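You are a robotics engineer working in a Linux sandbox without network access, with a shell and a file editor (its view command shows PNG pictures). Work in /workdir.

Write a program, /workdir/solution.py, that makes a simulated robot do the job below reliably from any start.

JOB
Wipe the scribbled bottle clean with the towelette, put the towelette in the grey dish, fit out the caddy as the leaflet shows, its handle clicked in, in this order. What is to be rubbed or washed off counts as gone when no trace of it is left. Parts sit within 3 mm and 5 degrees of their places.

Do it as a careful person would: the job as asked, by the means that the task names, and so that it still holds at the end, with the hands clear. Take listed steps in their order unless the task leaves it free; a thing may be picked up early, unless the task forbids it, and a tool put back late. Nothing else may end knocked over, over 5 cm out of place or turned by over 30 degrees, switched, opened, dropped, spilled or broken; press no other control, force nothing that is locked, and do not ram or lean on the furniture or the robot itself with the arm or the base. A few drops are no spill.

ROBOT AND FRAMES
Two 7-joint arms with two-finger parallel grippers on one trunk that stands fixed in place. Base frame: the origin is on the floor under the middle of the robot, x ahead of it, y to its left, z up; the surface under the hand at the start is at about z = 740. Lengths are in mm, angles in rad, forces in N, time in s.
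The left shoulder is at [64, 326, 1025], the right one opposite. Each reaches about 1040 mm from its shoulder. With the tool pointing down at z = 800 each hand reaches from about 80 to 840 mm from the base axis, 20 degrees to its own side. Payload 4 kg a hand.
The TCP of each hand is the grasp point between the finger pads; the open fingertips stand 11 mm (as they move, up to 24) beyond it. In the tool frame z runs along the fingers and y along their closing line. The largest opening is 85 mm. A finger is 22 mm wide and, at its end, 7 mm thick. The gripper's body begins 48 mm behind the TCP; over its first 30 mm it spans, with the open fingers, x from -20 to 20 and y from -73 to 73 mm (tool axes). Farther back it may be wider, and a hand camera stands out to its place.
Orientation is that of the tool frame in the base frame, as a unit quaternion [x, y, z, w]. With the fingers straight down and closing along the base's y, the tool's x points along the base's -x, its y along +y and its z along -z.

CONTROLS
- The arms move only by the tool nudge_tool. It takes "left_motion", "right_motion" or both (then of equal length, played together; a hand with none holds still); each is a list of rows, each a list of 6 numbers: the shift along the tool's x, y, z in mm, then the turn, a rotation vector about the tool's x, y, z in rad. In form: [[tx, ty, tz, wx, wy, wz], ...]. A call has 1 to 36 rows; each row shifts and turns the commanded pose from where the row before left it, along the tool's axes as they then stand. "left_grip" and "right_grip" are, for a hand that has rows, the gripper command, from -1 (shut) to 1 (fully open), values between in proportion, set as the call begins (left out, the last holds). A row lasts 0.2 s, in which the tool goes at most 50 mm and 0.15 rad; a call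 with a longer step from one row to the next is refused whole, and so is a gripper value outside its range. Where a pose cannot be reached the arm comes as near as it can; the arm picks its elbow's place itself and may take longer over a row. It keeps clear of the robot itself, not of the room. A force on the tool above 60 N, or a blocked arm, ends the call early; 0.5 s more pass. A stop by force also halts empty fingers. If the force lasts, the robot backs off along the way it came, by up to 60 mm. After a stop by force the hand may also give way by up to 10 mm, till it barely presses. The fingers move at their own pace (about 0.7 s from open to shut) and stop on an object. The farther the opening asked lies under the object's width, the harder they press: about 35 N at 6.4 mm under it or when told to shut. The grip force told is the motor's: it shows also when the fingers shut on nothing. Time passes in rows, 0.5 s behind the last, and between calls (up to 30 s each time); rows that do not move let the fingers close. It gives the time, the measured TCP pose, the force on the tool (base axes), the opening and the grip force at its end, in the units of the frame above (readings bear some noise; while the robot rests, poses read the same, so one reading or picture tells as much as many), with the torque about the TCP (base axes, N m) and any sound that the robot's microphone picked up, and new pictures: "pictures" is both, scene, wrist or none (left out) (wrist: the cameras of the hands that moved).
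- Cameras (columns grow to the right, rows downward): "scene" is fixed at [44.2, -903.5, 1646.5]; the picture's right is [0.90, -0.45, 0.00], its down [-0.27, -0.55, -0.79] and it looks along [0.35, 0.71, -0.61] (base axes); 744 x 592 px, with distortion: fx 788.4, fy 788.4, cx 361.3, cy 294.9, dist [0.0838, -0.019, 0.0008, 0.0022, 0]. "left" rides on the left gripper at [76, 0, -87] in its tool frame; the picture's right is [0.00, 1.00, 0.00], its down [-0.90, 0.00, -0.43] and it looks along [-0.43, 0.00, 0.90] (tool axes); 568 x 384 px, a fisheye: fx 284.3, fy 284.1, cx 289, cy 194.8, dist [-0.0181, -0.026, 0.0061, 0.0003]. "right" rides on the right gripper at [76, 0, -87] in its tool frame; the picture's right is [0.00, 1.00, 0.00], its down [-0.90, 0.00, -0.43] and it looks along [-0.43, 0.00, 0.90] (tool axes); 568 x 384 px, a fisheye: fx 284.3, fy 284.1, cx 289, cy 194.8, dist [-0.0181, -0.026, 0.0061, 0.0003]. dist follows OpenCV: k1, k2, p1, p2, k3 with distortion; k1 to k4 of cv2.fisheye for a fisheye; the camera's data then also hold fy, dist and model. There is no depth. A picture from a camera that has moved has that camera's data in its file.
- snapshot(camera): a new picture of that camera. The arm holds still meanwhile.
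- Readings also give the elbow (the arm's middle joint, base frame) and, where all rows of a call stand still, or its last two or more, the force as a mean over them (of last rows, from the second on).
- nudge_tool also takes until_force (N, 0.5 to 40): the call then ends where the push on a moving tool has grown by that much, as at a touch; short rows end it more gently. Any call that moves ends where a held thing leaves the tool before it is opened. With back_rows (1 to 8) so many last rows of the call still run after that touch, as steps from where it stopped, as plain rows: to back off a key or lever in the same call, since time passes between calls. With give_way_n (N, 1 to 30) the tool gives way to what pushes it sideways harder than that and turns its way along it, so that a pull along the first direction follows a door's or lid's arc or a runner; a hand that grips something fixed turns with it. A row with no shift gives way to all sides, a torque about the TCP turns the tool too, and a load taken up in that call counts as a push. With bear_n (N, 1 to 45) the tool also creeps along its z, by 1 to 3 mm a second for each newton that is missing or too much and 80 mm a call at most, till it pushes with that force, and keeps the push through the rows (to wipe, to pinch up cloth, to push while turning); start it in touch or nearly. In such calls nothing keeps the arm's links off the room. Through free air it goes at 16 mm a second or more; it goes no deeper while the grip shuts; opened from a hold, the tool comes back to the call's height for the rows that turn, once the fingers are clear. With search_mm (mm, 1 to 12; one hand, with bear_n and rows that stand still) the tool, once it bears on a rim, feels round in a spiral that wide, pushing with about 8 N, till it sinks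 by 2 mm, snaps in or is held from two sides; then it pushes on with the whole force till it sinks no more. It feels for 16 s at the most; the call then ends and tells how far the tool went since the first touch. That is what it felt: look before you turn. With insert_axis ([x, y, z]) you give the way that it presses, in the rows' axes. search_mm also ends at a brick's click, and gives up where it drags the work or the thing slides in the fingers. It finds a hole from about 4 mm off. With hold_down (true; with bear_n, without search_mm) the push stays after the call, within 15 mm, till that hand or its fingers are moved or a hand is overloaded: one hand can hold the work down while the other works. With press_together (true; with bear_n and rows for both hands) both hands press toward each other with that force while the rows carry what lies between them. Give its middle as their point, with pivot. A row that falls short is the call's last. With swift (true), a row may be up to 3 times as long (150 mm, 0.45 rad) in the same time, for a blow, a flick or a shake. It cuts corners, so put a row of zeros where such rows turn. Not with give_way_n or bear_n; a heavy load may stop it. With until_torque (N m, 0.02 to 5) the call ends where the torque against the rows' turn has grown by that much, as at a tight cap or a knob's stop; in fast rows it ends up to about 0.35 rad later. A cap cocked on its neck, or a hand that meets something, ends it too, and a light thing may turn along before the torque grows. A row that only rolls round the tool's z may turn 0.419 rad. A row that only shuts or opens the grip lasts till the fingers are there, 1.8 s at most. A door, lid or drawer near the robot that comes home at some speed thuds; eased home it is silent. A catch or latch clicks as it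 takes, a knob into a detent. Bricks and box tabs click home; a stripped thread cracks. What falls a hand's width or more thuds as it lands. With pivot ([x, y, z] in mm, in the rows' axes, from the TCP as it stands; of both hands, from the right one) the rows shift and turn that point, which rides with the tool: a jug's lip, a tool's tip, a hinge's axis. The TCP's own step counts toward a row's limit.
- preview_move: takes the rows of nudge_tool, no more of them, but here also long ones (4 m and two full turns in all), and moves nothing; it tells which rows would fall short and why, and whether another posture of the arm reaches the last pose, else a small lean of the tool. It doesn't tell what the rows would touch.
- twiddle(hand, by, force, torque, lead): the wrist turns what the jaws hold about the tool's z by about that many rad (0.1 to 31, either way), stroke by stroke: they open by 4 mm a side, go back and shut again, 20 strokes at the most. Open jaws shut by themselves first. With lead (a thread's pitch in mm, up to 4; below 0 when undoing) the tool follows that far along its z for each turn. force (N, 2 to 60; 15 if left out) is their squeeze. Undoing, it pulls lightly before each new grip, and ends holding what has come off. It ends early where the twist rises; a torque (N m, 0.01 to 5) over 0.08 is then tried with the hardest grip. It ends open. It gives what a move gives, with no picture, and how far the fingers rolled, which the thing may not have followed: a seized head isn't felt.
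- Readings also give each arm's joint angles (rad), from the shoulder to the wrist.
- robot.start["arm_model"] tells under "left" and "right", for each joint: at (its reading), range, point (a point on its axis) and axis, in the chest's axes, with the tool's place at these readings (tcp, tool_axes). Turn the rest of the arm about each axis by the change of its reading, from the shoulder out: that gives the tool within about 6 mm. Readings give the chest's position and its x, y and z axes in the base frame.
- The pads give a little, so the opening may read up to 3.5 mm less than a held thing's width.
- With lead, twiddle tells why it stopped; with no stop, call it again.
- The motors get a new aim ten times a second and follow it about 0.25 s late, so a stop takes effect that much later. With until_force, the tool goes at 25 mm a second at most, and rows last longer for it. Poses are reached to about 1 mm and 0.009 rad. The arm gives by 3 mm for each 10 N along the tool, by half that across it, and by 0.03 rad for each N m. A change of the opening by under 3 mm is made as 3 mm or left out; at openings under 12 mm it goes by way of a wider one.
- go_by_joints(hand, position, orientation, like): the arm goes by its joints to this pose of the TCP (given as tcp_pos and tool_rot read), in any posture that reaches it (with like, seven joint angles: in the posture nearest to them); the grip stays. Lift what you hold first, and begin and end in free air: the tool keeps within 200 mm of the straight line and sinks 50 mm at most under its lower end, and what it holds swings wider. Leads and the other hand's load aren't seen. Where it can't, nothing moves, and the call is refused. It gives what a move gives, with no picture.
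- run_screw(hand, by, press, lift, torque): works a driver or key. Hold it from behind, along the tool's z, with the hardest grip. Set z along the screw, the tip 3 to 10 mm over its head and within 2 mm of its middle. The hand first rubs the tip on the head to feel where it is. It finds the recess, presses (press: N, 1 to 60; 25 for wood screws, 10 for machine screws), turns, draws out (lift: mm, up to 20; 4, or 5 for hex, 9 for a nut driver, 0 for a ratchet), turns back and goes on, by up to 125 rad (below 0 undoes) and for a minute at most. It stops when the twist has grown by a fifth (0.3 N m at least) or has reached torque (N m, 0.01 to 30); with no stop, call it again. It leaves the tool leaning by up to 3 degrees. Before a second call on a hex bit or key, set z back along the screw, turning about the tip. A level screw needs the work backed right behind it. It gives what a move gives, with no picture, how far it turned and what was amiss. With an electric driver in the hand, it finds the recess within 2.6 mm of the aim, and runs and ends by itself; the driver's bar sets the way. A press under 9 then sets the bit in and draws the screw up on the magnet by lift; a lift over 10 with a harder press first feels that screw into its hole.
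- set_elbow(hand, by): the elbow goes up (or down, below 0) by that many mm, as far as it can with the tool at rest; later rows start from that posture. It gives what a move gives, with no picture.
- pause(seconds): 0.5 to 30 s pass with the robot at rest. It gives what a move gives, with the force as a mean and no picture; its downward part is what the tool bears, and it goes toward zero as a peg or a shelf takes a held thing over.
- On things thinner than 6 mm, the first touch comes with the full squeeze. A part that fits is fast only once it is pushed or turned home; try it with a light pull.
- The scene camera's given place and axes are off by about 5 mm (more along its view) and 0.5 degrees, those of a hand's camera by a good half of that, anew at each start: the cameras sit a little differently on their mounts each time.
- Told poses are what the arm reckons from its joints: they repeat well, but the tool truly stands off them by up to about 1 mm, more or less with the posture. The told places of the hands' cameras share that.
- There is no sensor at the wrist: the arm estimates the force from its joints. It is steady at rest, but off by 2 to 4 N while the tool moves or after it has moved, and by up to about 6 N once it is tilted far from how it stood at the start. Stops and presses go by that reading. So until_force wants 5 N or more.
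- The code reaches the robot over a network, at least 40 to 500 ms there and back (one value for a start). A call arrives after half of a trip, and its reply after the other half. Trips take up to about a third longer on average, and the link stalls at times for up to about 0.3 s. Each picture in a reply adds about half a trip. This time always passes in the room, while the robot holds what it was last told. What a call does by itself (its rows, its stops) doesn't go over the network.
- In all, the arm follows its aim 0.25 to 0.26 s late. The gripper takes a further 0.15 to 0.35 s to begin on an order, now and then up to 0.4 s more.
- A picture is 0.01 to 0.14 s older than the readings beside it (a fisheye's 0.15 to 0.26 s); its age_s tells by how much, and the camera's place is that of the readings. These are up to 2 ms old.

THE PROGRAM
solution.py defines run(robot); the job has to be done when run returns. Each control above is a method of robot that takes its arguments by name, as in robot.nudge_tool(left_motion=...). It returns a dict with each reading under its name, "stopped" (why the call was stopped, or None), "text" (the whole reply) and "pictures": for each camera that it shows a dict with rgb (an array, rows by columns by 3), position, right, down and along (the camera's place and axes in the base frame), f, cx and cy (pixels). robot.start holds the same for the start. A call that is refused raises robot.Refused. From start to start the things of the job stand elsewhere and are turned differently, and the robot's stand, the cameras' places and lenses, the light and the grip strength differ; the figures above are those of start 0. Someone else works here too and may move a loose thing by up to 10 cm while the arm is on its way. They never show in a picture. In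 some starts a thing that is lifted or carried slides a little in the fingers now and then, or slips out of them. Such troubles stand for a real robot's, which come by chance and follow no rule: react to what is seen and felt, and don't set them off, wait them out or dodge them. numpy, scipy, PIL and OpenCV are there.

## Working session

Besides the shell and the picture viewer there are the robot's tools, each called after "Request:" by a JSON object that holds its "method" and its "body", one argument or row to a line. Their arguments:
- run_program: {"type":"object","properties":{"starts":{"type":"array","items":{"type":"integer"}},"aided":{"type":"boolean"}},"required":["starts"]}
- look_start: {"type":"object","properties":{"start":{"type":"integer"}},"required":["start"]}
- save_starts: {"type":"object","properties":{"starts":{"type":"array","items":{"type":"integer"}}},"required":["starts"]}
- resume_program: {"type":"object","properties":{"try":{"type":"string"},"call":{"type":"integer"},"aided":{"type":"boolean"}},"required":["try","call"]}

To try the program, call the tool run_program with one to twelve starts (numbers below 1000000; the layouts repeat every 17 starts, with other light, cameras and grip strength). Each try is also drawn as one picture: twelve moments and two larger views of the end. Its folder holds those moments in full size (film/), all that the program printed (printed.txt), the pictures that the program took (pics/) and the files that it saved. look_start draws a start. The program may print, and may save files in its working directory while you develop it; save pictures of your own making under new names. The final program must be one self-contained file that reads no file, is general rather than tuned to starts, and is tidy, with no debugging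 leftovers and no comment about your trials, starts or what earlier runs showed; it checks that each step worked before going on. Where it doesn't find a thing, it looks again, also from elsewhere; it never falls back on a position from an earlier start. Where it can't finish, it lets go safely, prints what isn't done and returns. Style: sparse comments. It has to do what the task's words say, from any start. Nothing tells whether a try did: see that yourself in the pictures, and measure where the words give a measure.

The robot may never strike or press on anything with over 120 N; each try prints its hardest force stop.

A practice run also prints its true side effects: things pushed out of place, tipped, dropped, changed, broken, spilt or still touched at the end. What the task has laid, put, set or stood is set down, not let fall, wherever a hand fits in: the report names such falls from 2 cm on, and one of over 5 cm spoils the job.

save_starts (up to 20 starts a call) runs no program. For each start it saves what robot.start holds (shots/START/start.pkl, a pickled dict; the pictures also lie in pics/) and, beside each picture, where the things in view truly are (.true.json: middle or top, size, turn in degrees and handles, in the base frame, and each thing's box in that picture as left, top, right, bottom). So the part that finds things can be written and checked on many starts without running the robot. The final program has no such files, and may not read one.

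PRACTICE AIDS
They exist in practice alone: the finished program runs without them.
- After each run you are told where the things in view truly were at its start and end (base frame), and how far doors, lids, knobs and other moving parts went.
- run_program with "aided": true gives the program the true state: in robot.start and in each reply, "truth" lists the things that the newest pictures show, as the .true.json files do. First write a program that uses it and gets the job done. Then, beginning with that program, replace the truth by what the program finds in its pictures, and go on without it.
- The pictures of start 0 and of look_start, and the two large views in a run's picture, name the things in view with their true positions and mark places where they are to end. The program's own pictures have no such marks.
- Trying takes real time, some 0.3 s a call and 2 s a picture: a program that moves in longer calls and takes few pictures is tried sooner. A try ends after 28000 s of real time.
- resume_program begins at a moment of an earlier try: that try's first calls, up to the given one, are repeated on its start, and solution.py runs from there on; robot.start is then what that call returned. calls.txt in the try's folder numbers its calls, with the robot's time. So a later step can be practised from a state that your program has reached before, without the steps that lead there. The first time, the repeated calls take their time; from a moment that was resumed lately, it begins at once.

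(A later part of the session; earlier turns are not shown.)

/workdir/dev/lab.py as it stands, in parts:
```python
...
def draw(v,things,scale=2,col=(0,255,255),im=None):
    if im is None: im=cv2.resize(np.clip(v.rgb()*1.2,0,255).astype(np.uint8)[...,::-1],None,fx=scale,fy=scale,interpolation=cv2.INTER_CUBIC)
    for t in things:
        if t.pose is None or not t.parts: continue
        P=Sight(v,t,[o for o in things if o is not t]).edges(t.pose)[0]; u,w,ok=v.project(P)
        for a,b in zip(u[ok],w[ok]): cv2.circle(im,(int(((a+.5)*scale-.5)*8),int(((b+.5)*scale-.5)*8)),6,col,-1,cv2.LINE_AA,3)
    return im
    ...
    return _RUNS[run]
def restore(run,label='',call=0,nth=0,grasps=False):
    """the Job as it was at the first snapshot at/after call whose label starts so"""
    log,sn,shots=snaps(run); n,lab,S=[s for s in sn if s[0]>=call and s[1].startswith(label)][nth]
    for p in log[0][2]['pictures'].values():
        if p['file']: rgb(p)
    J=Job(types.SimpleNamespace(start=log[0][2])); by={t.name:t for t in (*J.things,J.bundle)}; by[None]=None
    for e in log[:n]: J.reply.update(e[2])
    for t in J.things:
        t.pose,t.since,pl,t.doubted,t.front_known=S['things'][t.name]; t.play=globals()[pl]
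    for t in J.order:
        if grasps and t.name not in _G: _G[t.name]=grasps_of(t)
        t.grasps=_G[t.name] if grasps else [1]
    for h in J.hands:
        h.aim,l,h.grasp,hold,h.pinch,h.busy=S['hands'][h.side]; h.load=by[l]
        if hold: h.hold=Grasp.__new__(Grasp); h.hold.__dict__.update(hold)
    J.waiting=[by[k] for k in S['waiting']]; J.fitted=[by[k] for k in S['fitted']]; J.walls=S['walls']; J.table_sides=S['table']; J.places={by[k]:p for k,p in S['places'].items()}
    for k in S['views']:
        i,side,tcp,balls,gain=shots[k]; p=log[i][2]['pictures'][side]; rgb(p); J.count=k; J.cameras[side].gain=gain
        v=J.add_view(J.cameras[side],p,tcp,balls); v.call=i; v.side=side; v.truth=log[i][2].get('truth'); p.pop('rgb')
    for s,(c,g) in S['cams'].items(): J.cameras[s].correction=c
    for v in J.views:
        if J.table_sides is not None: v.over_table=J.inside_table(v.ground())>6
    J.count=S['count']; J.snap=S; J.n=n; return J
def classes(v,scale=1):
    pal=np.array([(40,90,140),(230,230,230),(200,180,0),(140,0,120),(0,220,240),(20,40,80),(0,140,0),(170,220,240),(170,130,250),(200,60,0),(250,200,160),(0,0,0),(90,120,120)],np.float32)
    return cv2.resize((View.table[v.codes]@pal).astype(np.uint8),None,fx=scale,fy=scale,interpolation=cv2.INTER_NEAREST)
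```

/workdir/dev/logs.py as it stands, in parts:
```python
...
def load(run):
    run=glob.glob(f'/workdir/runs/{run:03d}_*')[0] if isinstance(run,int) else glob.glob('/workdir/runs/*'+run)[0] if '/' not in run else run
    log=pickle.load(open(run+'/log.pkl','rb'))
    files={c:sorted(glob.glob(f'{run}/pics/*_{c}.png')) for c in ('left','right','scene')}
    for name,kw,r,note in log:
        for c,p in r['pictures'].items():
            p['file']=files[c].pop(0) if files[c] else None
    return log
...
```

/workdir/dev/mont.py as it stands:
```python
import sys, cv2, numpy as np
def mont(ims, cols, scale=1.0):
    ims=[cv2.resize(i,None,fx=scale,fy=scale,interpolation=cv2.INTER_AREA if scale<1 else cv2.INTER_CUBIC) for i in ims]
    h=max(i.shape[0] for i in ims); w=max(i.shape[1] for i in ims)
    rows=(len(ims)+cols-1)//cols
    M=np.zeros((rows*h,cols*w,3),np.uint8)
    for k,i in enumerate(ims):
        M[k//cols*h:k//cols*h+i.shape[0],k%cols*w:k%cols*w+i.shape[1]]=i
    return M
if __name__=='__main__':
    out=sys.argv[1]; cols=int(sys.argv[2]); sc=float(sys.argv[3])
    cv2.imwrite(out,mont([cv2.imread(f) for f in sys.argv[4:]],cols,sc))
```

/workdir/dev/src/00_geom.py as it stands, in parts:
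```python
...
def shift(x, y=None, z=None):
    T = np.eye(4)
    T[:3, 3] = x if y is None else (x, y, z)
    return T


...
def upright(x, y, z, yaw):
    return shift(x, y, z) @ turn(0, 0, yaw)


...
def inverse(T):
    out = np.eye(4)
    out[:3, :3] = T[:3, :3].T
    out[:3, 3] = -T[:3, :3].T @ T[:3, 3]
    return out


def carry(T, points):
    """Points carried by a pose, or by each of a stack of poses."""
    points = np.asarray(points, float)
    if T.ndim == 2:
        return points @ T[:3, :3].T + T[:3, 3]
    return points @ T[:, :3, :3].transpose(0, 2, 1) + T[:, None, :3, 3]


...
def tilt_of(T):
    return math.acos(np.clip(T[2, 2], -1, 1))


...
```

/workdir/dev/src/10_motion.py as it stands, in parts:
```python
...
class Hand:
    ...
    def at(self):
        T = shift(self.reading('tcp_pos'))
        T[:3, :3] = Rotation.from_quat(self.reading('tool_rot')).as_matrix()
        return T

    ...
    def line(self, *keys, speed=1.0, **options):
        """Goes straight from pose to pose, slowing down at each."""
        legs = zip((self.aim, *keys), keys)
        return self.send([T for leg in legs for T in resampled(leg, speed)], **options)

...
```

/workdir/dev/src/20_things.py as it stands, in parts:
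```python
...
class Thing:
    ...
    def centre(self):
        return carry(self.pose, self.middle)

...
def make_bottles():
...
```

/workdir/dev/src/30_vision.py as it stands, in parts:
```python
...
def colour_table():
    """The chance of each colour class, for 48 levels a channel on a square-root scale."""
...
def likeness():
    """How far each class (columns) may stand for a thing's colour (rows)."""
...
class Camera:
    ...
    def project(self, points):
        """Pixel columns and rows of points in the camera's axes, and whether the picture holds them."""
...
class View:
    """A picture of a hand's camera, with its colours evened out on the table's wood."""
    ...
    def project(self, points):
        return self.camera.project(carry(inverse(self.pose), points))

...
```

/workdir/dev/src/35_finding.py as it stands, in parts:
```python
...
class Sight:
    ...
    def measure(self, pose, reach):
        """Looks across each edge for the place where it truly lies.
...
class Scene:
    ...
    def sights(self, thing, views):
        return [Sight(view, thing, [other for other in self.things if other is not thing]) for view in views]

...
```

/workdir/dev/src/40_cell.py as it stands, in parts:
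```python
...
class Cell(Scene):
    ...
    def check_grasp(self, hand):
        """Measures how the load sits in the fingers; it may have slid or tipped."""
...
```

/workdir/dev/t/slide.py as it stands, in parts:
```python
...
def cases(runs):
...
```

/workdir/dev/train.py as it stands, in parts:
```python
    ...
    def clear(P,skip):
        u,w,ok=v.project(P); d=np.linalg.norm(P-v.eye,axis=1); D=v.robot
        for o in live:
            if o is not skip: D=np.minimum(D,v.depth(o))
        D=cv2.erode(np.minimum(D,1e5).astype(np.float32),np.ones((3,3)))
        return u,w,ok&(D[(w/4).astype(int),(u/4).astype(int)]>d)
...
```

```bash
cd /workdir/dev; sed -n 48,76p ../runs/013_start1/out.txt | cut -c1-170; sed -n 386,400p ../runs/013_start1/out.txt | cut -c1-170; python3 logs.py 013_start1 84 112 | cut -c1-170
```

```text
 [74] close_on right <seat c0.2 w32> -> 30.8 36.3 [-0.8 -0.7 3 ]
[76] seat right
 [79] track caddy -> [633 -86 775] y92 t0 ERR [-0.2 -0.2 0 ] -0.4 t0
 [79] check_grasp right -> [667 -6 892] y90 t3 ERR [-1.1 5.4 -0.4] -0.1 t0 slid [-1.4 0.8 1.5] [0.8 -3.4 1.6]
 [81] track caddy -> [633 -86 775] y92 t0 ERR [-0.2 -0.5 0.1] -0.5 t0
 [81] check_grasp right -> [666 -9 893] y92 t0 ERR [-0.9 4.7 -1.3] -0.5 t3 slid [-1.2 1 1.3] [1.1 -2.9 1.6]
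 [90] lower right -> 0.24
 [94] track caddy -> [633 -87 775] y92 t0 ERR [-0.2 -0.6 0.1] -0.4 t0
 [94] track conditioner bottle -> [665 -16 810] y91 t0 ERR [-0.7 0.3 0 ] -0.6 t0 misfit 6.3 0.2
[94] plan conditioner bottle -> (goal left <seat c0.2 w32> [666 -9 744] None)
[94] take left conditioner bottle <seat c0.2 w32>
 [97] track conditioner bottle -> [665 -16 810] y91 t0 ERR [-0.8 0.4 -0 ] -1.0 t0 misfit 6.2 0.6
 [99] close_on left <seat c0.2 w32> -> 30.8 36.2 [1.1 1.1 0 ]
[101] seat left
 [103] track caddy -> [633 -87 775] y91 t0 ERR [-0.3 -0.7 0.2] -0.5 t0
 [103] check_grasp left -> [664 -7 892] y91 t4 ERR [-1.8 3.4 0.4] -1.0 t1 slid [-1.2 1.1 -0.5] [-0.2 -4.3 0.4]
 [105] track caddy -> [633 -87 775] y91 t0 ERR [0 -0.7 0.2] -0.5 t0
 [105] check_grasp left -> [666 -9 893] y90 t3 ERR [-2.2 6.4 0.7] -3.1 t5 slid [-1.7 1.7 -0.9] [-0 -7.2 2 ]
 [107] track caddy -> [633 -86 775] y91 t0 ERR [-0.1 -0.5 0.2] -0.5 t0
 [107] check_grasp left -> [667 -12 892] y91 t2 ERR [-1.6 5 0.3] -2.7 t7 slid [-1.6 1.6 -0.5] [1 -5.3 2.4]
 [109] lower left -> 53.16
Trying again: the conditioner bottle did not go in
[111] recover 
[111] plan conditioner bottle -> (goal left <seat c0.2 w32> [666 -9 744] None)
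[111] seat left
 [113] track caddy -> [633 -87 775] y91 t0 ERR [-0.1 -0.6 0.2] -0.5 t0
 [113] check_grasp left -> [667 -8 893] y91 t2 ERR [-0.2 5.8 1.4] -4.4 t5 slid [-0.9 1.3 -1.5] [1.5 -7 3.7]
 [115] lower left -> 53.65
Trying again: the conditioner bottle did not go in
Trying again: the conditioner bottle did not go in
[575] recover 
[575] plan conditioner bottle -> (rest left <seat c0.2 w32> [480 -180 740] None)
[575] set_down left
 [577] check_grasp left -> [480 -179 828] y-0 t4 ERR [1.1 -1.6 20.2] -0.2 t5 slid [3.7 1.2 -10.2] [0.2 0.1 -0 ]
 [579] check_grasp left -> [479 -179 829] y-1 t1 ERR [1.9 -0.8 23.3] -0.6 t1 slid [3.2 1.1 -13.1] [0.1 0.8 0.3]
 [580] lower left -> 22.71
Trying again: something is in the way of the conditioner bottle
[582] recover 
[582] plan conditioner bottle -> (rest left <seat c0.2 w32> [480 -180 740] None)
[582] set_down left
 [584] check_grasp left -> [480 -180 825] y-0 t1 ERR [2.7 -0.8 19 ] -0.2 t0 slid [3.6 1.1 -9.1] [0.1 -0.7 0.5]
 [585] lower left -> 19.19
Trying again: something is in the way of the conditioner bottle
[587] recover 
84 nudge r 1 {} t 188.4 [667.2, -10.3, 891.7] F [-0.1, -0.6, 0.2] w 30.8 35.8  seat  
85 nudge r 1 {} t 189.4 [667.2, -10.3, 891.7] F [-0.1, -0.6, 0.1] w 30.8 35.8  seat  
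86 nudge r 3 {'until_force': 7} t 191.4 [666.7, -10.0, 858.7] F [-1.8, -0.2, -1.4] w 30.8 36.0  seat  
87 nudge r 1 {} t 192.4 [666.7, -9.9, 858.9] F [-1.8, -0.2, -1.5] w 30.8 35.6  seat  
88 nudge r 1 {} t 193.4 [667.2, -11.3, 858.1] F [-1.3, -0.7, -2.0] w 30.8 35.8  seat  
89 nudge r 1 {} t 194.5 [667.0, -11.1, 857.6] F [-1.3, -0.6, -2.0] w 30.8 35.6  seat  
90 nudge r 1 {'until_force': 7} t 196.0 [667.0, -10.6, 851.0] F [-0.6, 0.1, 0.9] w 30.8 35.5 stopped in row 1 (right hand): the force on the tool changed by as muc lower 
91 nudge r 1 {'right_grip': 0.08} t 197.3 [667.1, -10.7, 851.1] F [-1.4, 1.0, 0.5] w 46.0 0.0  seat  
92 nudge r 4 {} t 198.8 [668.7, -23.5, 933.0] F [-0.1, 1.3, -0.5] w 46.0 0.1  seat  
93 nudge r 1 {'pictures': 'wrist'} t 199.8 [668.8, -23.4, 931.9] F [-0.2, 1.1, 0.0] w 46.0 0.1  seat  
94 nudge r 14 {} t 203.5 [431.8, -460.8, 1070.3] F [0.0, -0.6, 0.9] w 46.0 0.0  take conditioner bottle 
95 nudge l 30 {'left_grip': 0.08} t 210.4 [664.7, -0.6, 929.9] F [0.3, 0.4, -0.8] w 46.0 0.1  take conditioner bottle 
96 nudge l 1 {'pictures': 'wrist'} t 211.4 [664.7, -0.4, 930.5] F [1.0, 0.2, -1.1] w 46.0 0.0  take conditioner bottle 
97 nudge l 1 {} t 212.5 [664.7, -0.4, 930.4] F [0.2, -0.1, -0.6] w 46.0 0.0  take conditioner bottle 
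98 nudge l 5 {'until_force': 8} t 216.5 [664.9, -16.8, 850.1] F [0.9, 0.7, -0.2] w 46.0 0.1  take conditioner bottle 
99 nudge l 1 {'left_grip': -1.0} t 218.6 [664.8, -16.6, 850.1] F [1.1, 1.1, 0.0] w 30.8 36.2  close_on  
100 nudge l 5 {} t 220.3 [664.4, -16.9, 932.6] F [-0.6, -1.7, -2.0] w 30.8 35.5  take conditioner bottle 
101 nudge l 1 {} t 221.3 [665.6, -10.4, 932.0] F [-0.1, -1.1, -1.1] w 30.8 35.8  seat  
102 nudge l 1 {'pictures': 'wrist'} t 222.2 [665.5, -10.9, 931.7] F [-0.4, -0.8, -1.7] w 30.8 36.3  seat  
103 nudge l 2 {} t 223.6 [667.4, -12.3, 932.3] F [-0.1, -0.6, -1.5] w 30.8 35.5  seat  
104 nudge l 1 {'pictures': 'wrist'} t 224.5 [667.3, -12.3, 931.9] F [-0.7, -0.5, -1.2] w 30.8 35.9  seat  
105 nudge l 2 {} t 225.9 [668.0, -12.3, 931.3] F [0.0, 0.0, -1.6] w 30.8 36.1  seat  
106 nudge l 1 {'pictures': 'wrist'} t 226.8 [668.2, -12.5, 931.9] F [-0.1, 0.2, -1.2] w 30.8 35.3  seat  
107 nudge l 1 {} t 227.9 [667.6, -11.9, 932.0] F [-0.8, 0.2, -1.9] w 30.8 36.3  seat  
108 nudge l 3 {'until_force': 7} t 230.2 [667.9, -12.8, 903.1] F [1.0, 1.7, 2.2] w 30.8 35.7 stopped in row 3 (left hand): the force on the tool changed by as much seat  
109 nudge l 5 {'until_force': 7} t 231.6 [667.7, -12.2, 902.8] F [-0.7, 0.9, 1.4] w 30.8 35.9 stopped in row 2 (left hand): the force on the tool changed by as much lower
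110 nudge l 3 {} t 232.9 [668.2, -11.1, 931.4] F [0.4, 0.4, -1.6] w 30.8 35.4  seat  
111 nudge l 1 {} t 233.9 [667.9, -11.0, 931.9] F [0.8, 0.4, -1.4] w 30.8 36.3  seat  
```

```bash
cd /workdir/dev; cat > t/cg.py <<'E'
import sys; sys.path.insert(0,'/workdir/dev')
from lab import *
ims=[]
for run,call in [(a.split(':')[0],int(a.split(':')[1])) for a in sys.argv[1:]]:
    J=restore(run,'check_grasp',call); h=[h for h in J.hands if h.load][0]; t=h.load; v=J.views[-1]
    t.pose=h.at@inverse(h.hold.pose); s=J.sights(t,[v])[0]
    im=draw(v,[],3); pts,ways,off,w=s.measure(t.pose,5); u,vv,_=v.project(pts); u2,v2,_=v.project(pts+ways/(ways**2).sum(1)[:,None]*off[:,None])
    for a,b,c,d,k in zip(u,vv,u2,v2,w):
        p=(int(a*3+1),int(b*3+1)); cv2.circle(im,p,1,(0,255,255) if k else (0,0,255),-1)
        if k: cv2.line(im,p,(int(c*3+1),int(d*3+1)),(0,255,0),1)
    ims.append(im[330:1100,560:1180])
cv2.imwrite('/tmp/a.png',np.hstack(ims))
E
python3 t/cg.py 013_start1:78 013_start6:80 013_start5:80
```

```text
(no output)
```

View /tmp/a.png

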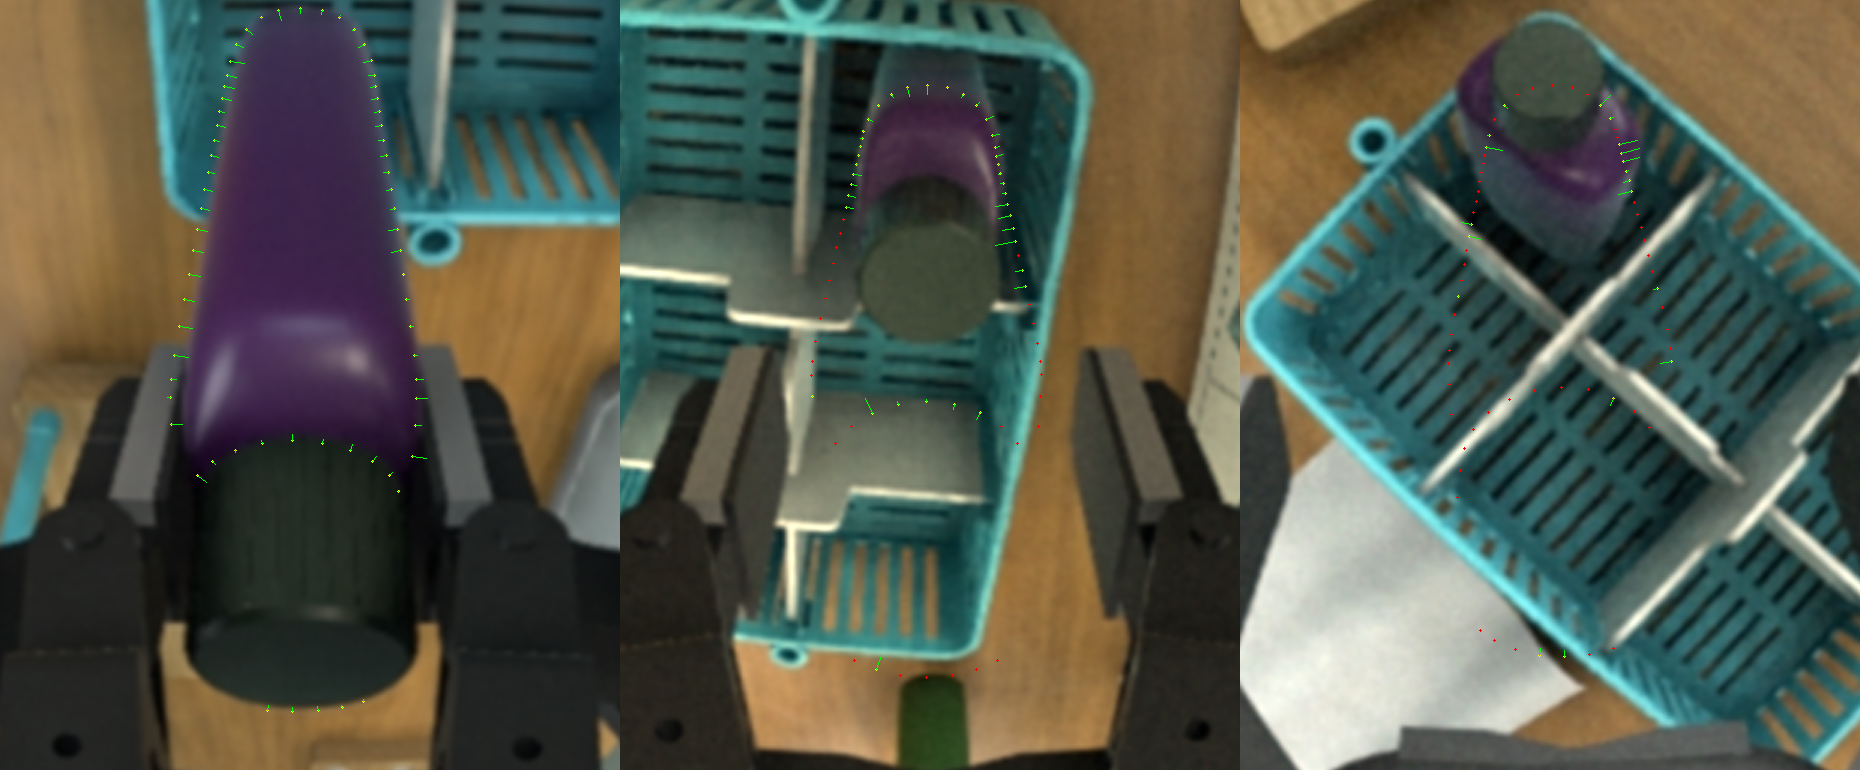

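```bash
cd /workdir/dev; sed -i "s|sorted(glob.glob(f'{run}/pics/\*_{c}.png'))|sorted(glob.glob(f'{run}/pics/*_{c}.png'),key=lambda f:int(os.path.basename(f).split('_')[0]))|" logs.py; ls ../runs/013_start6/pics | wc -l; ls ../runs/013_start6/pics | sort -n | sed -n '1,12p;$p' | tr '\n' ' '; du -sh ../runs; df -h /workdir | tail -1; python3 - <<'E'
from lab import *
log=load('013_start6')
print([(i,c,p['file'] and p['file'][-16:]) for i,e in enumerate(log) for c,p in e[2]['pictures'].items()][:16], sum(len(e[2]['pictures']) for e in log))
E
```

```text
1380
000_left.json 000_left.png 000_right.json 000_right.png 000_scene.json 000_scene.png 005_right.json 005_right.png 008_right.json 008_right.png 011_right.json 011_right.png 3110_left.png 1.9G	../runs
/dev/vda        252G  3.5G   78G   5% /
[(0, 'scene', 'cs/000_scene.png'), (0, 'right', 'cs/000_right.png'), (0, 'left', 'ics/000_left.png'), (4, 'right', 'cs/005_right.png'), (6, 'right', 'cs/008_right.png'), (8, 'right', 'cs/011_right.png'), (10, 'right', 'cs/013_right.png'), (13, 'left', 'ics/018_left.png'), (15, 'left', 'ics/020_left.png'), (17, 'left', 'ics/023_left.png'), (19, 'left', 'ics/025_left.png'), (21, 'left', 'ics/028_left.png'), (29, 'left', 'ics/038_left.png'), (38, 'left', 'ics/049_left.png'), (40, 'left', 'ics/052_left.png'), (47, 'left', 'ics/061_left.png')] 690
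```

```bash
cd /workdir/dev; sed -i "s/def restore(run,label='',call=0,nth=0,grasps=False):/def restore(run,label='',call=0,nth=0,grasps=False,keep=16):/; s/for k in S\['views'\]:/for k in S['views'][-keep:]:/" lab.py
cat > t/mkcg.py <<'E'
import sys; sys.path.insert(0,'/workdir/dev'); sys.path.insert(0,'/workdir/dev/t')
from slide import *
import lab
B={t.name:t for t in make_bottles()}; seen=set(); from collections import Counter; C=Counter(); out=[]
for s in range(8):
    for run,n,side,l,T,hold,t,last in cases([f'013_start{s}']):
        if (run,last) in seen: continue
        seen.add((run,last)); N=T@inverse(hold['pose']); d=(np.array(t['centre'])-carry(N,B[l].middle))@T[:3,:3]
        odd=d[2]>4 or t['tilt']>3; k=(run,l,side,round(hold['cost'],1),odd); C[k]+=1
        if C[k]>(4 if odd else 2): continue
        J=restore(run,'check_grasp',n,keep=1); J.robot=None; out.append((run,n,side,J,t,d))
    lab._RUNS.clear()
pickle.dump(out,open('/tmp/cg.pkl','wb')); print(len(out))
E
python3 t/mkcg.py; ls -la /tmp/cg.pkl
cat > t/cgev.py <<'E'
import sys; sys.path.insert(0,'/workdir/dev')
from lab import *
View.table=colour_table(); View.match=View.table@likeness().T
R=[]
for run,n,side,J,t,d in pickle.load(open(sys.argv[2] if len(sys.argv)>2 else '/tmp/cg.pkl','rb')):
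    h=getattr(J,side); th=h.load; h.grasp=h.hold.pose; th.pose=h.at@inverse(h.grasp); th.since=0; msg=''
    try: J.check_grasp(h)
    except Trouble as e: msg='AWRY'
    e=(th.centre-t['centre'])@h.at[:3,:3]; tilt=math.degrees(tilt_of(th.pose))
    bad=abs(e[0])>1.8 or abs(e[1])>1.8 or abs(e[2])>3 or abs(tilt-t['tilt'])>2 or msg
    R.append((*e,tilt-t['tilt']))
    if bad or sys.argv[1]=='v': print(run[-1],n,th.name[:9],side[0],round(h.hold.width),'true',d.round(),t['tilt'],'err',e.round(1),round(tilt),msg)
R=np.array(R); print(len(R),np.median(np.abs(R),0),np.percentile(np.abs(R),90,0))
E
python3 t/cgev.py q | tail -50
```

```text
68
-rw-r--r-- 1 agent agent 271778858 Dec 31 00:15 /tmp/cg.pkl
2 590 condition l 32 true [ 4.  2. 38.] 2 err [-4.3 -0.3 -4.8] 2 
2 771 condition l 32 true [-0. -0.  5.] 0 err [-4.   1.2 -0.3] 4 
2 920 bath foam l 53 true [ 0. -0. -1.] 0 err [-3.3  1.1  8.4] 3 
2 944 hand crea l 16 true [0. 0. 2.] 1 err [-0.4  0.5 13.6] 9 
2 966 hand crea l 14 true [-2. -1. -0.] 1 err [-2.3 -0.6 11.9] 6 
2 992 hand crea l 14 true [ 1. -0. -1.] 0 err [-4.5 -0.  18.7] 4 
3 85 condition l 32 true [-0.  0.  3.] 1 err [-3.2 -0.1  0.9] 3 
3 114 condition l 32 true [-0. -0.  0.] 0 err [-2.9  0.8 -0.8] 3 
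3 605 condition l 32 true [ 0. -1. 43.] 1 err [ -8.1   1.2 -33. ] 8 
3 660 condition l 32 true [-1. -0.  1.] 0 err [-2.7  0.7  0.4] 3 
3 685 condition l 32 true [-0. -0.  0.] 0 err [-2.6  0.8  2. ] 1 
3 979 condition l 32 true [0. 0. 4.] 1 err [-3.3  0.5  1. ] 3 
3 1255 condition l 32 true [1. 0. 6.] 0 err [-3.4  0.8  2.1] 2 
3 2125 hair oil l 38 true [ 0. -0.  1.] 0 err [-2.1  1.3  1.4] 0 
3 2153 bath foam r 31 true [0. 1. 1.] 0 err [-5.5  1.9 -0.5] 7 
3 2183 bath foam l 30 true [ 1. -1. -0.] 1 err [-7.4  1.7  8.2] 4 
3 2206 bath foam l 30 true [ 1. -1. -0.] 0 err [-6.5  1.9  2.8] 5 
3 2265 bath foam l 30 true [ 5.  1. -1.] 6 err [-3.9  0.1  2.5] 4 
3 2627 bath foam l 30 true [ 9. -0. -5.] 9 err [-3.2  0.1  5.8] 9 
3 2724 bath foam l 30 true [1. 0. 5.] 1 err [-2.7 -0.4  2.9] 1 
3 2766 bath foam r 31 true [-1.  0.  1.] 0 err [-6.8  1.9 -2.7] 11 
4 83 condition r 32 true [-1.  0. -0.] 0 err [-2.1  0.6  1.1] 2 
4 112 condition r 32 true [ 4.  2. 38.] 1 err [-5.1 -0.6 -8.8] 1 
4 139 condition r 32 true [-0. -0. -1.] 0 err [-2.3  1.2  1.8] 1 
4 352 condition r 32 true [-1. -0.  7.] 1 err [-3.1  1.   1.2] 1 
4 1092 condition r 32 true [7. 1. 9.] 13 err [-0.8 -0.2 -4.5] 9 
4 1117 condition r 32 true [ 0.  0. -1.] 1 err [-2.4  0.5  1.4] 1 
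4 1139 hair oil r 38 true [ 0.  0. -0.] 1 err [-3.   0.1  2.1] 0 
4 1163 bath foam r 30 true [-0.  0.  0.] 0 err [-4.7 -0.3  3.7] 3 
4 1181 bath foam r 30 true [ 2. -0.  4.] 2 err [-4.5  1.1  1.9] 5 
4 1202 bath foam r 30 true [ 1.  0. -2.] 0 err [-5.4 -0.  12. ] 4 
4 1334 bath foam r 30 true [10. -2. -7.] 7 err [-5.7  1.1  4.4] 3 
4 1618 bath foam r 30 true [-2. -2. -0.] 4 err [-4.8  1.3  3.1] 6 
4 1713 bath foam r 30 true [ 9. -1. -4.] 9 err [-5.9  0.4  3.6] 5 
4 2838 hand crea l 16 true [-1.  0.  3.] 19 err [ 0.4 -0.7 10.7] 9 
4 2865 hand crea r 14 true [-0. -0. -2.] 0 err [-3.9  0.2 14.2] 2 
4 2888 hand crea r 14 true [-8. -1. -0.] 2 err [ 2.2 -0.3  0.4] 4 
5 79 condition l 32 true [-0.  0.  0.] 0 err [-2.5  0.2  0.2] 2 
5 106 condition l 32 true [ 0. -0. -0.] 0 err [-2.3  1.   0.5] 2 
6 85 condition l 32 true [ 1. -0. -0.] 1 err [-5.2  1.1  0.3] 4 
6 110 condition l 32 true [ 2. -1. -0.] 0 err [-4.2  2.1  0.7] 1 
6 1165 condition l 32 true [ 2. -1.  6.] 0 err [-4.9  1.1  0.4] 3 
6 1974 condition l 32 true [ 1. -1.  4.] 0 err [-4.9  1.2  0.8] 3 
7 80 condition l 32 true [ 0.  0. -0.] 0 err [-3.   0.3  0.9] 2 
7 105 condition l 32 true [ 0.  0. -0.] 0 err [-3.   0.8  0.9] 2 
7 745 condition l 32 true [-0.  1.  6.] 0 err [-3.4  0.3  0.2] 3 
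7 845 condition l 32 true [0. 1. 9.] 0 err [-2.4  0.4  0.6] 2 
7 1427 condition l 32 true [ 5. -1.  3.] 8 err [-5.4  1.4 12.4] 1 
7 2146 condition l 32 true [12. -1.  3.] 17 err [-0.7  0.1 12. ] 8 
68 [3.26 0.63 2.59 2.  ] [ 5.54  1.33 12.01  6.95]
```

```bash
cd /workdir/dev; cat > t/cg.py <<'E'
import sys; sys.path.insert(0,'/workdir/dev')
from lab import *
View.table=colour_table(); View.match=View.table@likeness().T
ims=[]; want=sys.argv[1:]
for run,n,side,J,tr,d in pickle.load(open('/tmp/cg.pkl','rb')):
    if f'{run[-1]}:{n}' not in want: continue
    h=getattr(J,side); t=h.load; v=J.views[-1]
    t.pose=h.at@shift(0,0,d[2])@inverse(h.hold.pose); s=J.sights(t,[v])[0]
    im=draw(v,[],2); pts,ways,off,w=s.measure(t.pose,5); u,vv,_=v.project(pts); u2,v2,_=v.project(pts+ways/(ways**2).sum(1)[:,None]*off[:,None])
    for a,b,c,d,k in zip(u,vv,u2,v2,w):
        p=(int(a*2+1),int(b*2+1)); cv2.circle(im,p,1,(0,255,255) if k else (0,0,255),-1)
        if k: cv2.line(im,p,(int(c*2+1),int(d*2+1)),(0,255,0),1)
    cl=classes(v,2)
    ims.append(np.vstack([im[160:740,440:720],cl[160:740,440:720]]))
cv2.imwrite('/tmp/a.png',np.hstack(ims))
E
python3 t/cg.py 2:966 4:1202 3:605 7:2146 2:920 6:85
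```

```text
(no output)
```

View /tmp/a.png

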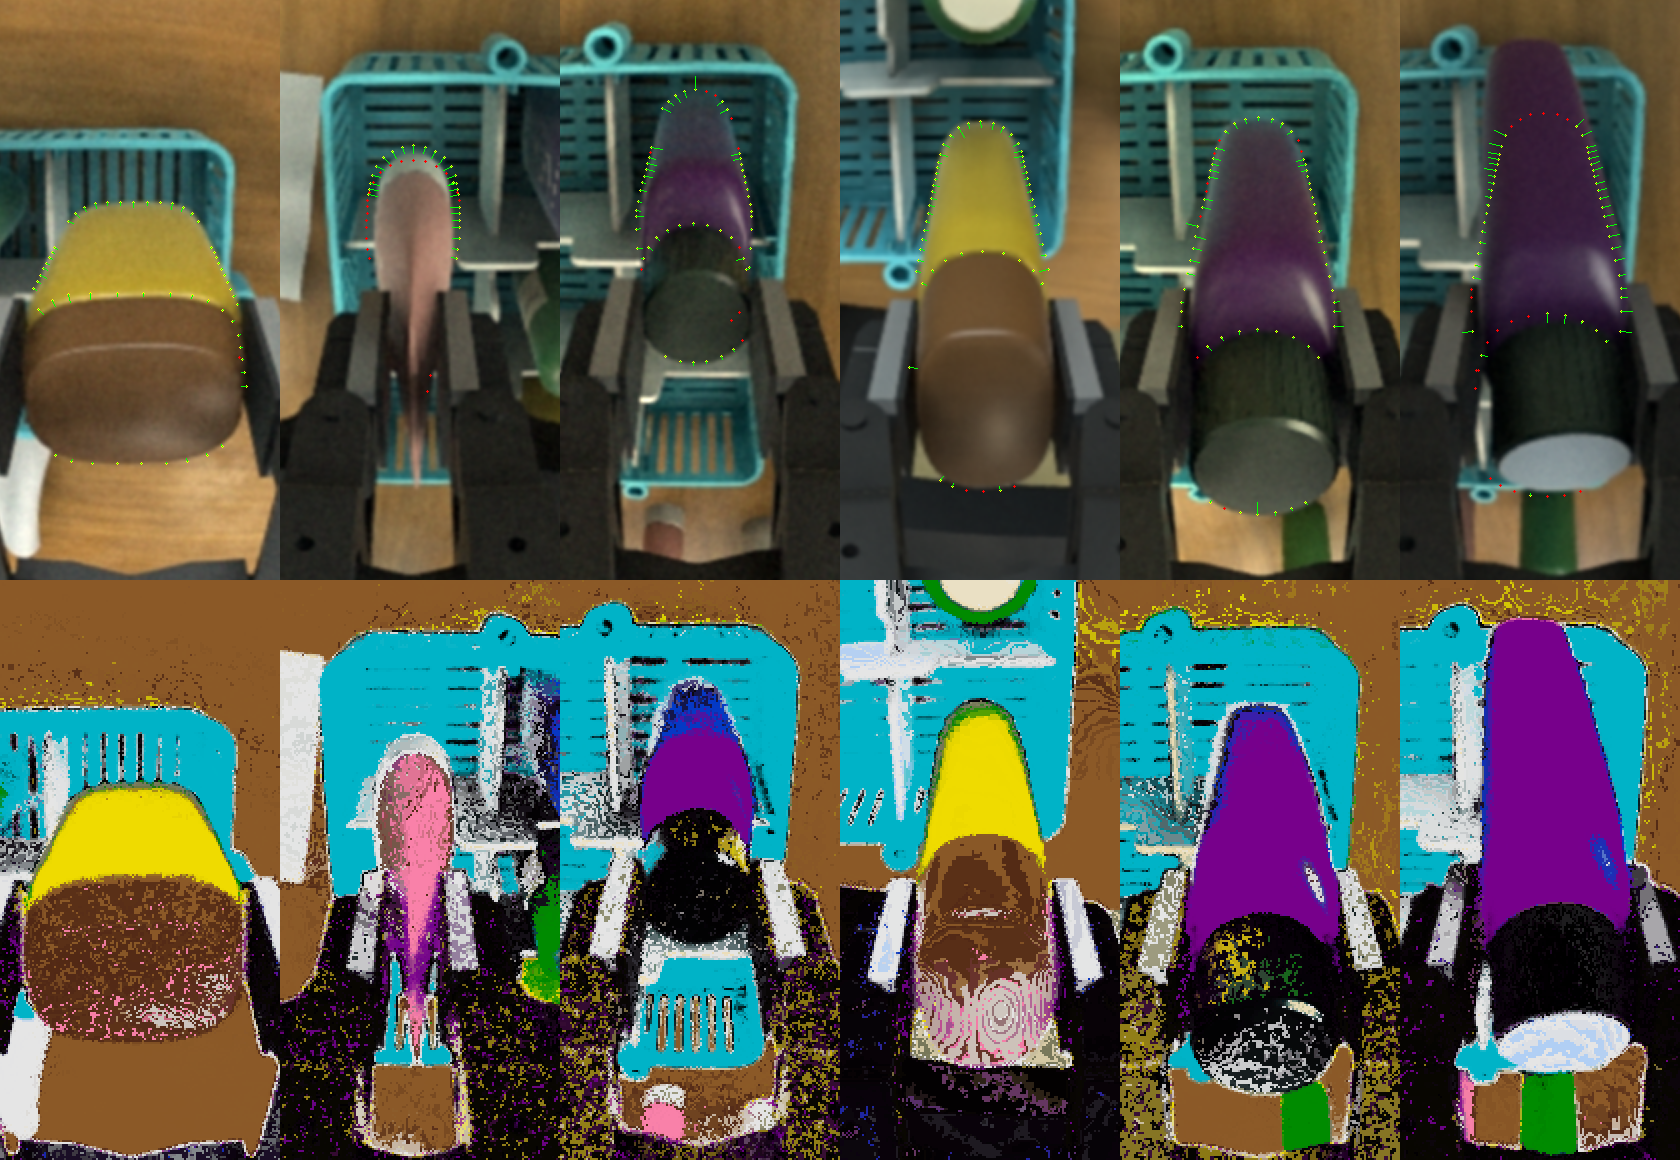

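```bash
cd /workdir/dev; grep -n "hand cream" ../runs/013_start2/out.txt | head -24 | cut -c1-150; cat > t/tube.py <<'E'
import sys; sys.path.insert(0,'/workdir/dev')
from lab import *
ims=[]
for run,call,keep in (('013_start2',20,8),('013_start4',20,8),('013_start6',20,8),('013_start2',945,3)):
    J=restore(run,'plan' if call==20 else 'view',call,keep=keep); t=J.bottles[3]
    tr=[x for v in J.views for x in v.truth if 'cream' in x['name'] and 'centre' in x][0]
    vs=[v for v in J.views if v.project(t.centre[None])[2][0]]
    vs=sorted(vs,key=lambda v:np.linalg.norm(v.eye-t.centre))[:3]
    if call>20: t.pose=upright(*tr['centre'][:2],740,math.radians(tr['yaw']))
    for v in vs:
        u,w,_=v.project(t.centre[None]); im=np.pad(draw(v,[t],4),((200,200),(200,200),(0,0))); a,b=int(u[0]*4),int(w[0]*4); ims.append(im[b:b+400,a:a+400])
print(tr)
ims=(ims+[ims[0]*0]*12)[:12]
cv2.imwrite('/tmp/a.png',np.vstack([np.hstack(ims[i:i+4]) for i in (0,4,8)]))
E
python3 t/tube.py
```

```text
15:    hand cream [716. -89. 800.] y22 t0 ERR [0.4 0.1 0. ] 0.2 t0
539:[935] plan hand cream -> (goal left <seat c0.6 w16> [619 164 743] None)
540:[935] take left hand cream <seat c0.6 w16>
541: [937] track hand cream -> [716 -89 801] y22 t0 ERR [-0.2 0.5 0.5] 0.1 t0
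550: [956] track hand cream -> [620 171 804] y-81 t0 ERR [0 -1.6 -0.3] 8.2 t2 misfit 7.8 3.3
551:[956] plan hand cream -> (goal left <seat c0.0 w14> [620 164 744] None)
552:[956] take left hand cream <seat c0.0 w14>
553: [958] track hand cream -> [621 176 804] y-92 t0 ERR [1.3 1.3 -0.3] -2.2 t0 misfit 12.8 8.1
554: [960] track hand cream -> [621 177 804] y-93 t0 ERR [1.4 2.4 -0.2] -2.9 t0 misfit 13.9 8.8
565: [983] track hand cream -> [620 170 804] y-82 t0 ERR [0 1.4 -0.2] 10.0 t2 misfit 7.4 2.1
566:[983] plan hand cream -> (goal left <seat c0.0 w14> [620 163 744] None)
567:[983] take left hand cream <seat c0.0 w14>
568: [985] track hand cream -> [620 170 804] y-89 t0 ERR [-0 -0.6 -0.3] 2.8 t0 misfit 7.4 5.1
579: [1009] track hand cream -> [621 171 804] y-82 t0 ERR [0.7 -1.4 -0.2] 8.9 t1 misfit 7.9 2.0
580:[1009] plan hand cream -> (goal left <seat c0.0 w14> [620 163 744] None)
581:[1009] take left hand cream <seat c0.0 w14>
582: [1011] track hand cream -> [621 170 804] y-90 t0 ERR [0.7 -1.5 -0.2] 0.8 t0 misfit 7.7 6.1
591: [1028] track hand cream -> [620 171 804] y-80 t0 ERR [1.1 -0.4 -0.1] 2.5 t1 misfit 7.6 3.4
592:[1028] plan hand cream -> (goal left <seat c0.0 w14> [620 163 744] None)
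593:[1028] take left hand cream <seat c0.0 w14>
594: [1030] track hand cream -> [620 171 804] y-80 t0 ERR [-0.2 -1.2 -0.2] 1.9 t0 misfit 7.8 3.8
605: [1053] track hand cream -> [618 168 804] y-88 t0 ERR [-1.3 -2.1 -0.1] -2.8 t1 misfit 5.1 3.8
607: [1057] track hand cream -> [619 171 804] y-83 t0 ERR [0.1 0.4 -0.1] 0.6 t0 misfit 8.2 0.6
608:[1053] inspect hand cream -> False
{'name': 'hand cream tube', 'centre': [716.0, -89.0, 800.0], 'size': [50.0, 33.0, 120.0], 'yaw': 22.0, 'tilt': 0, 'foot_top_z': [740.0, 860.0]}
```

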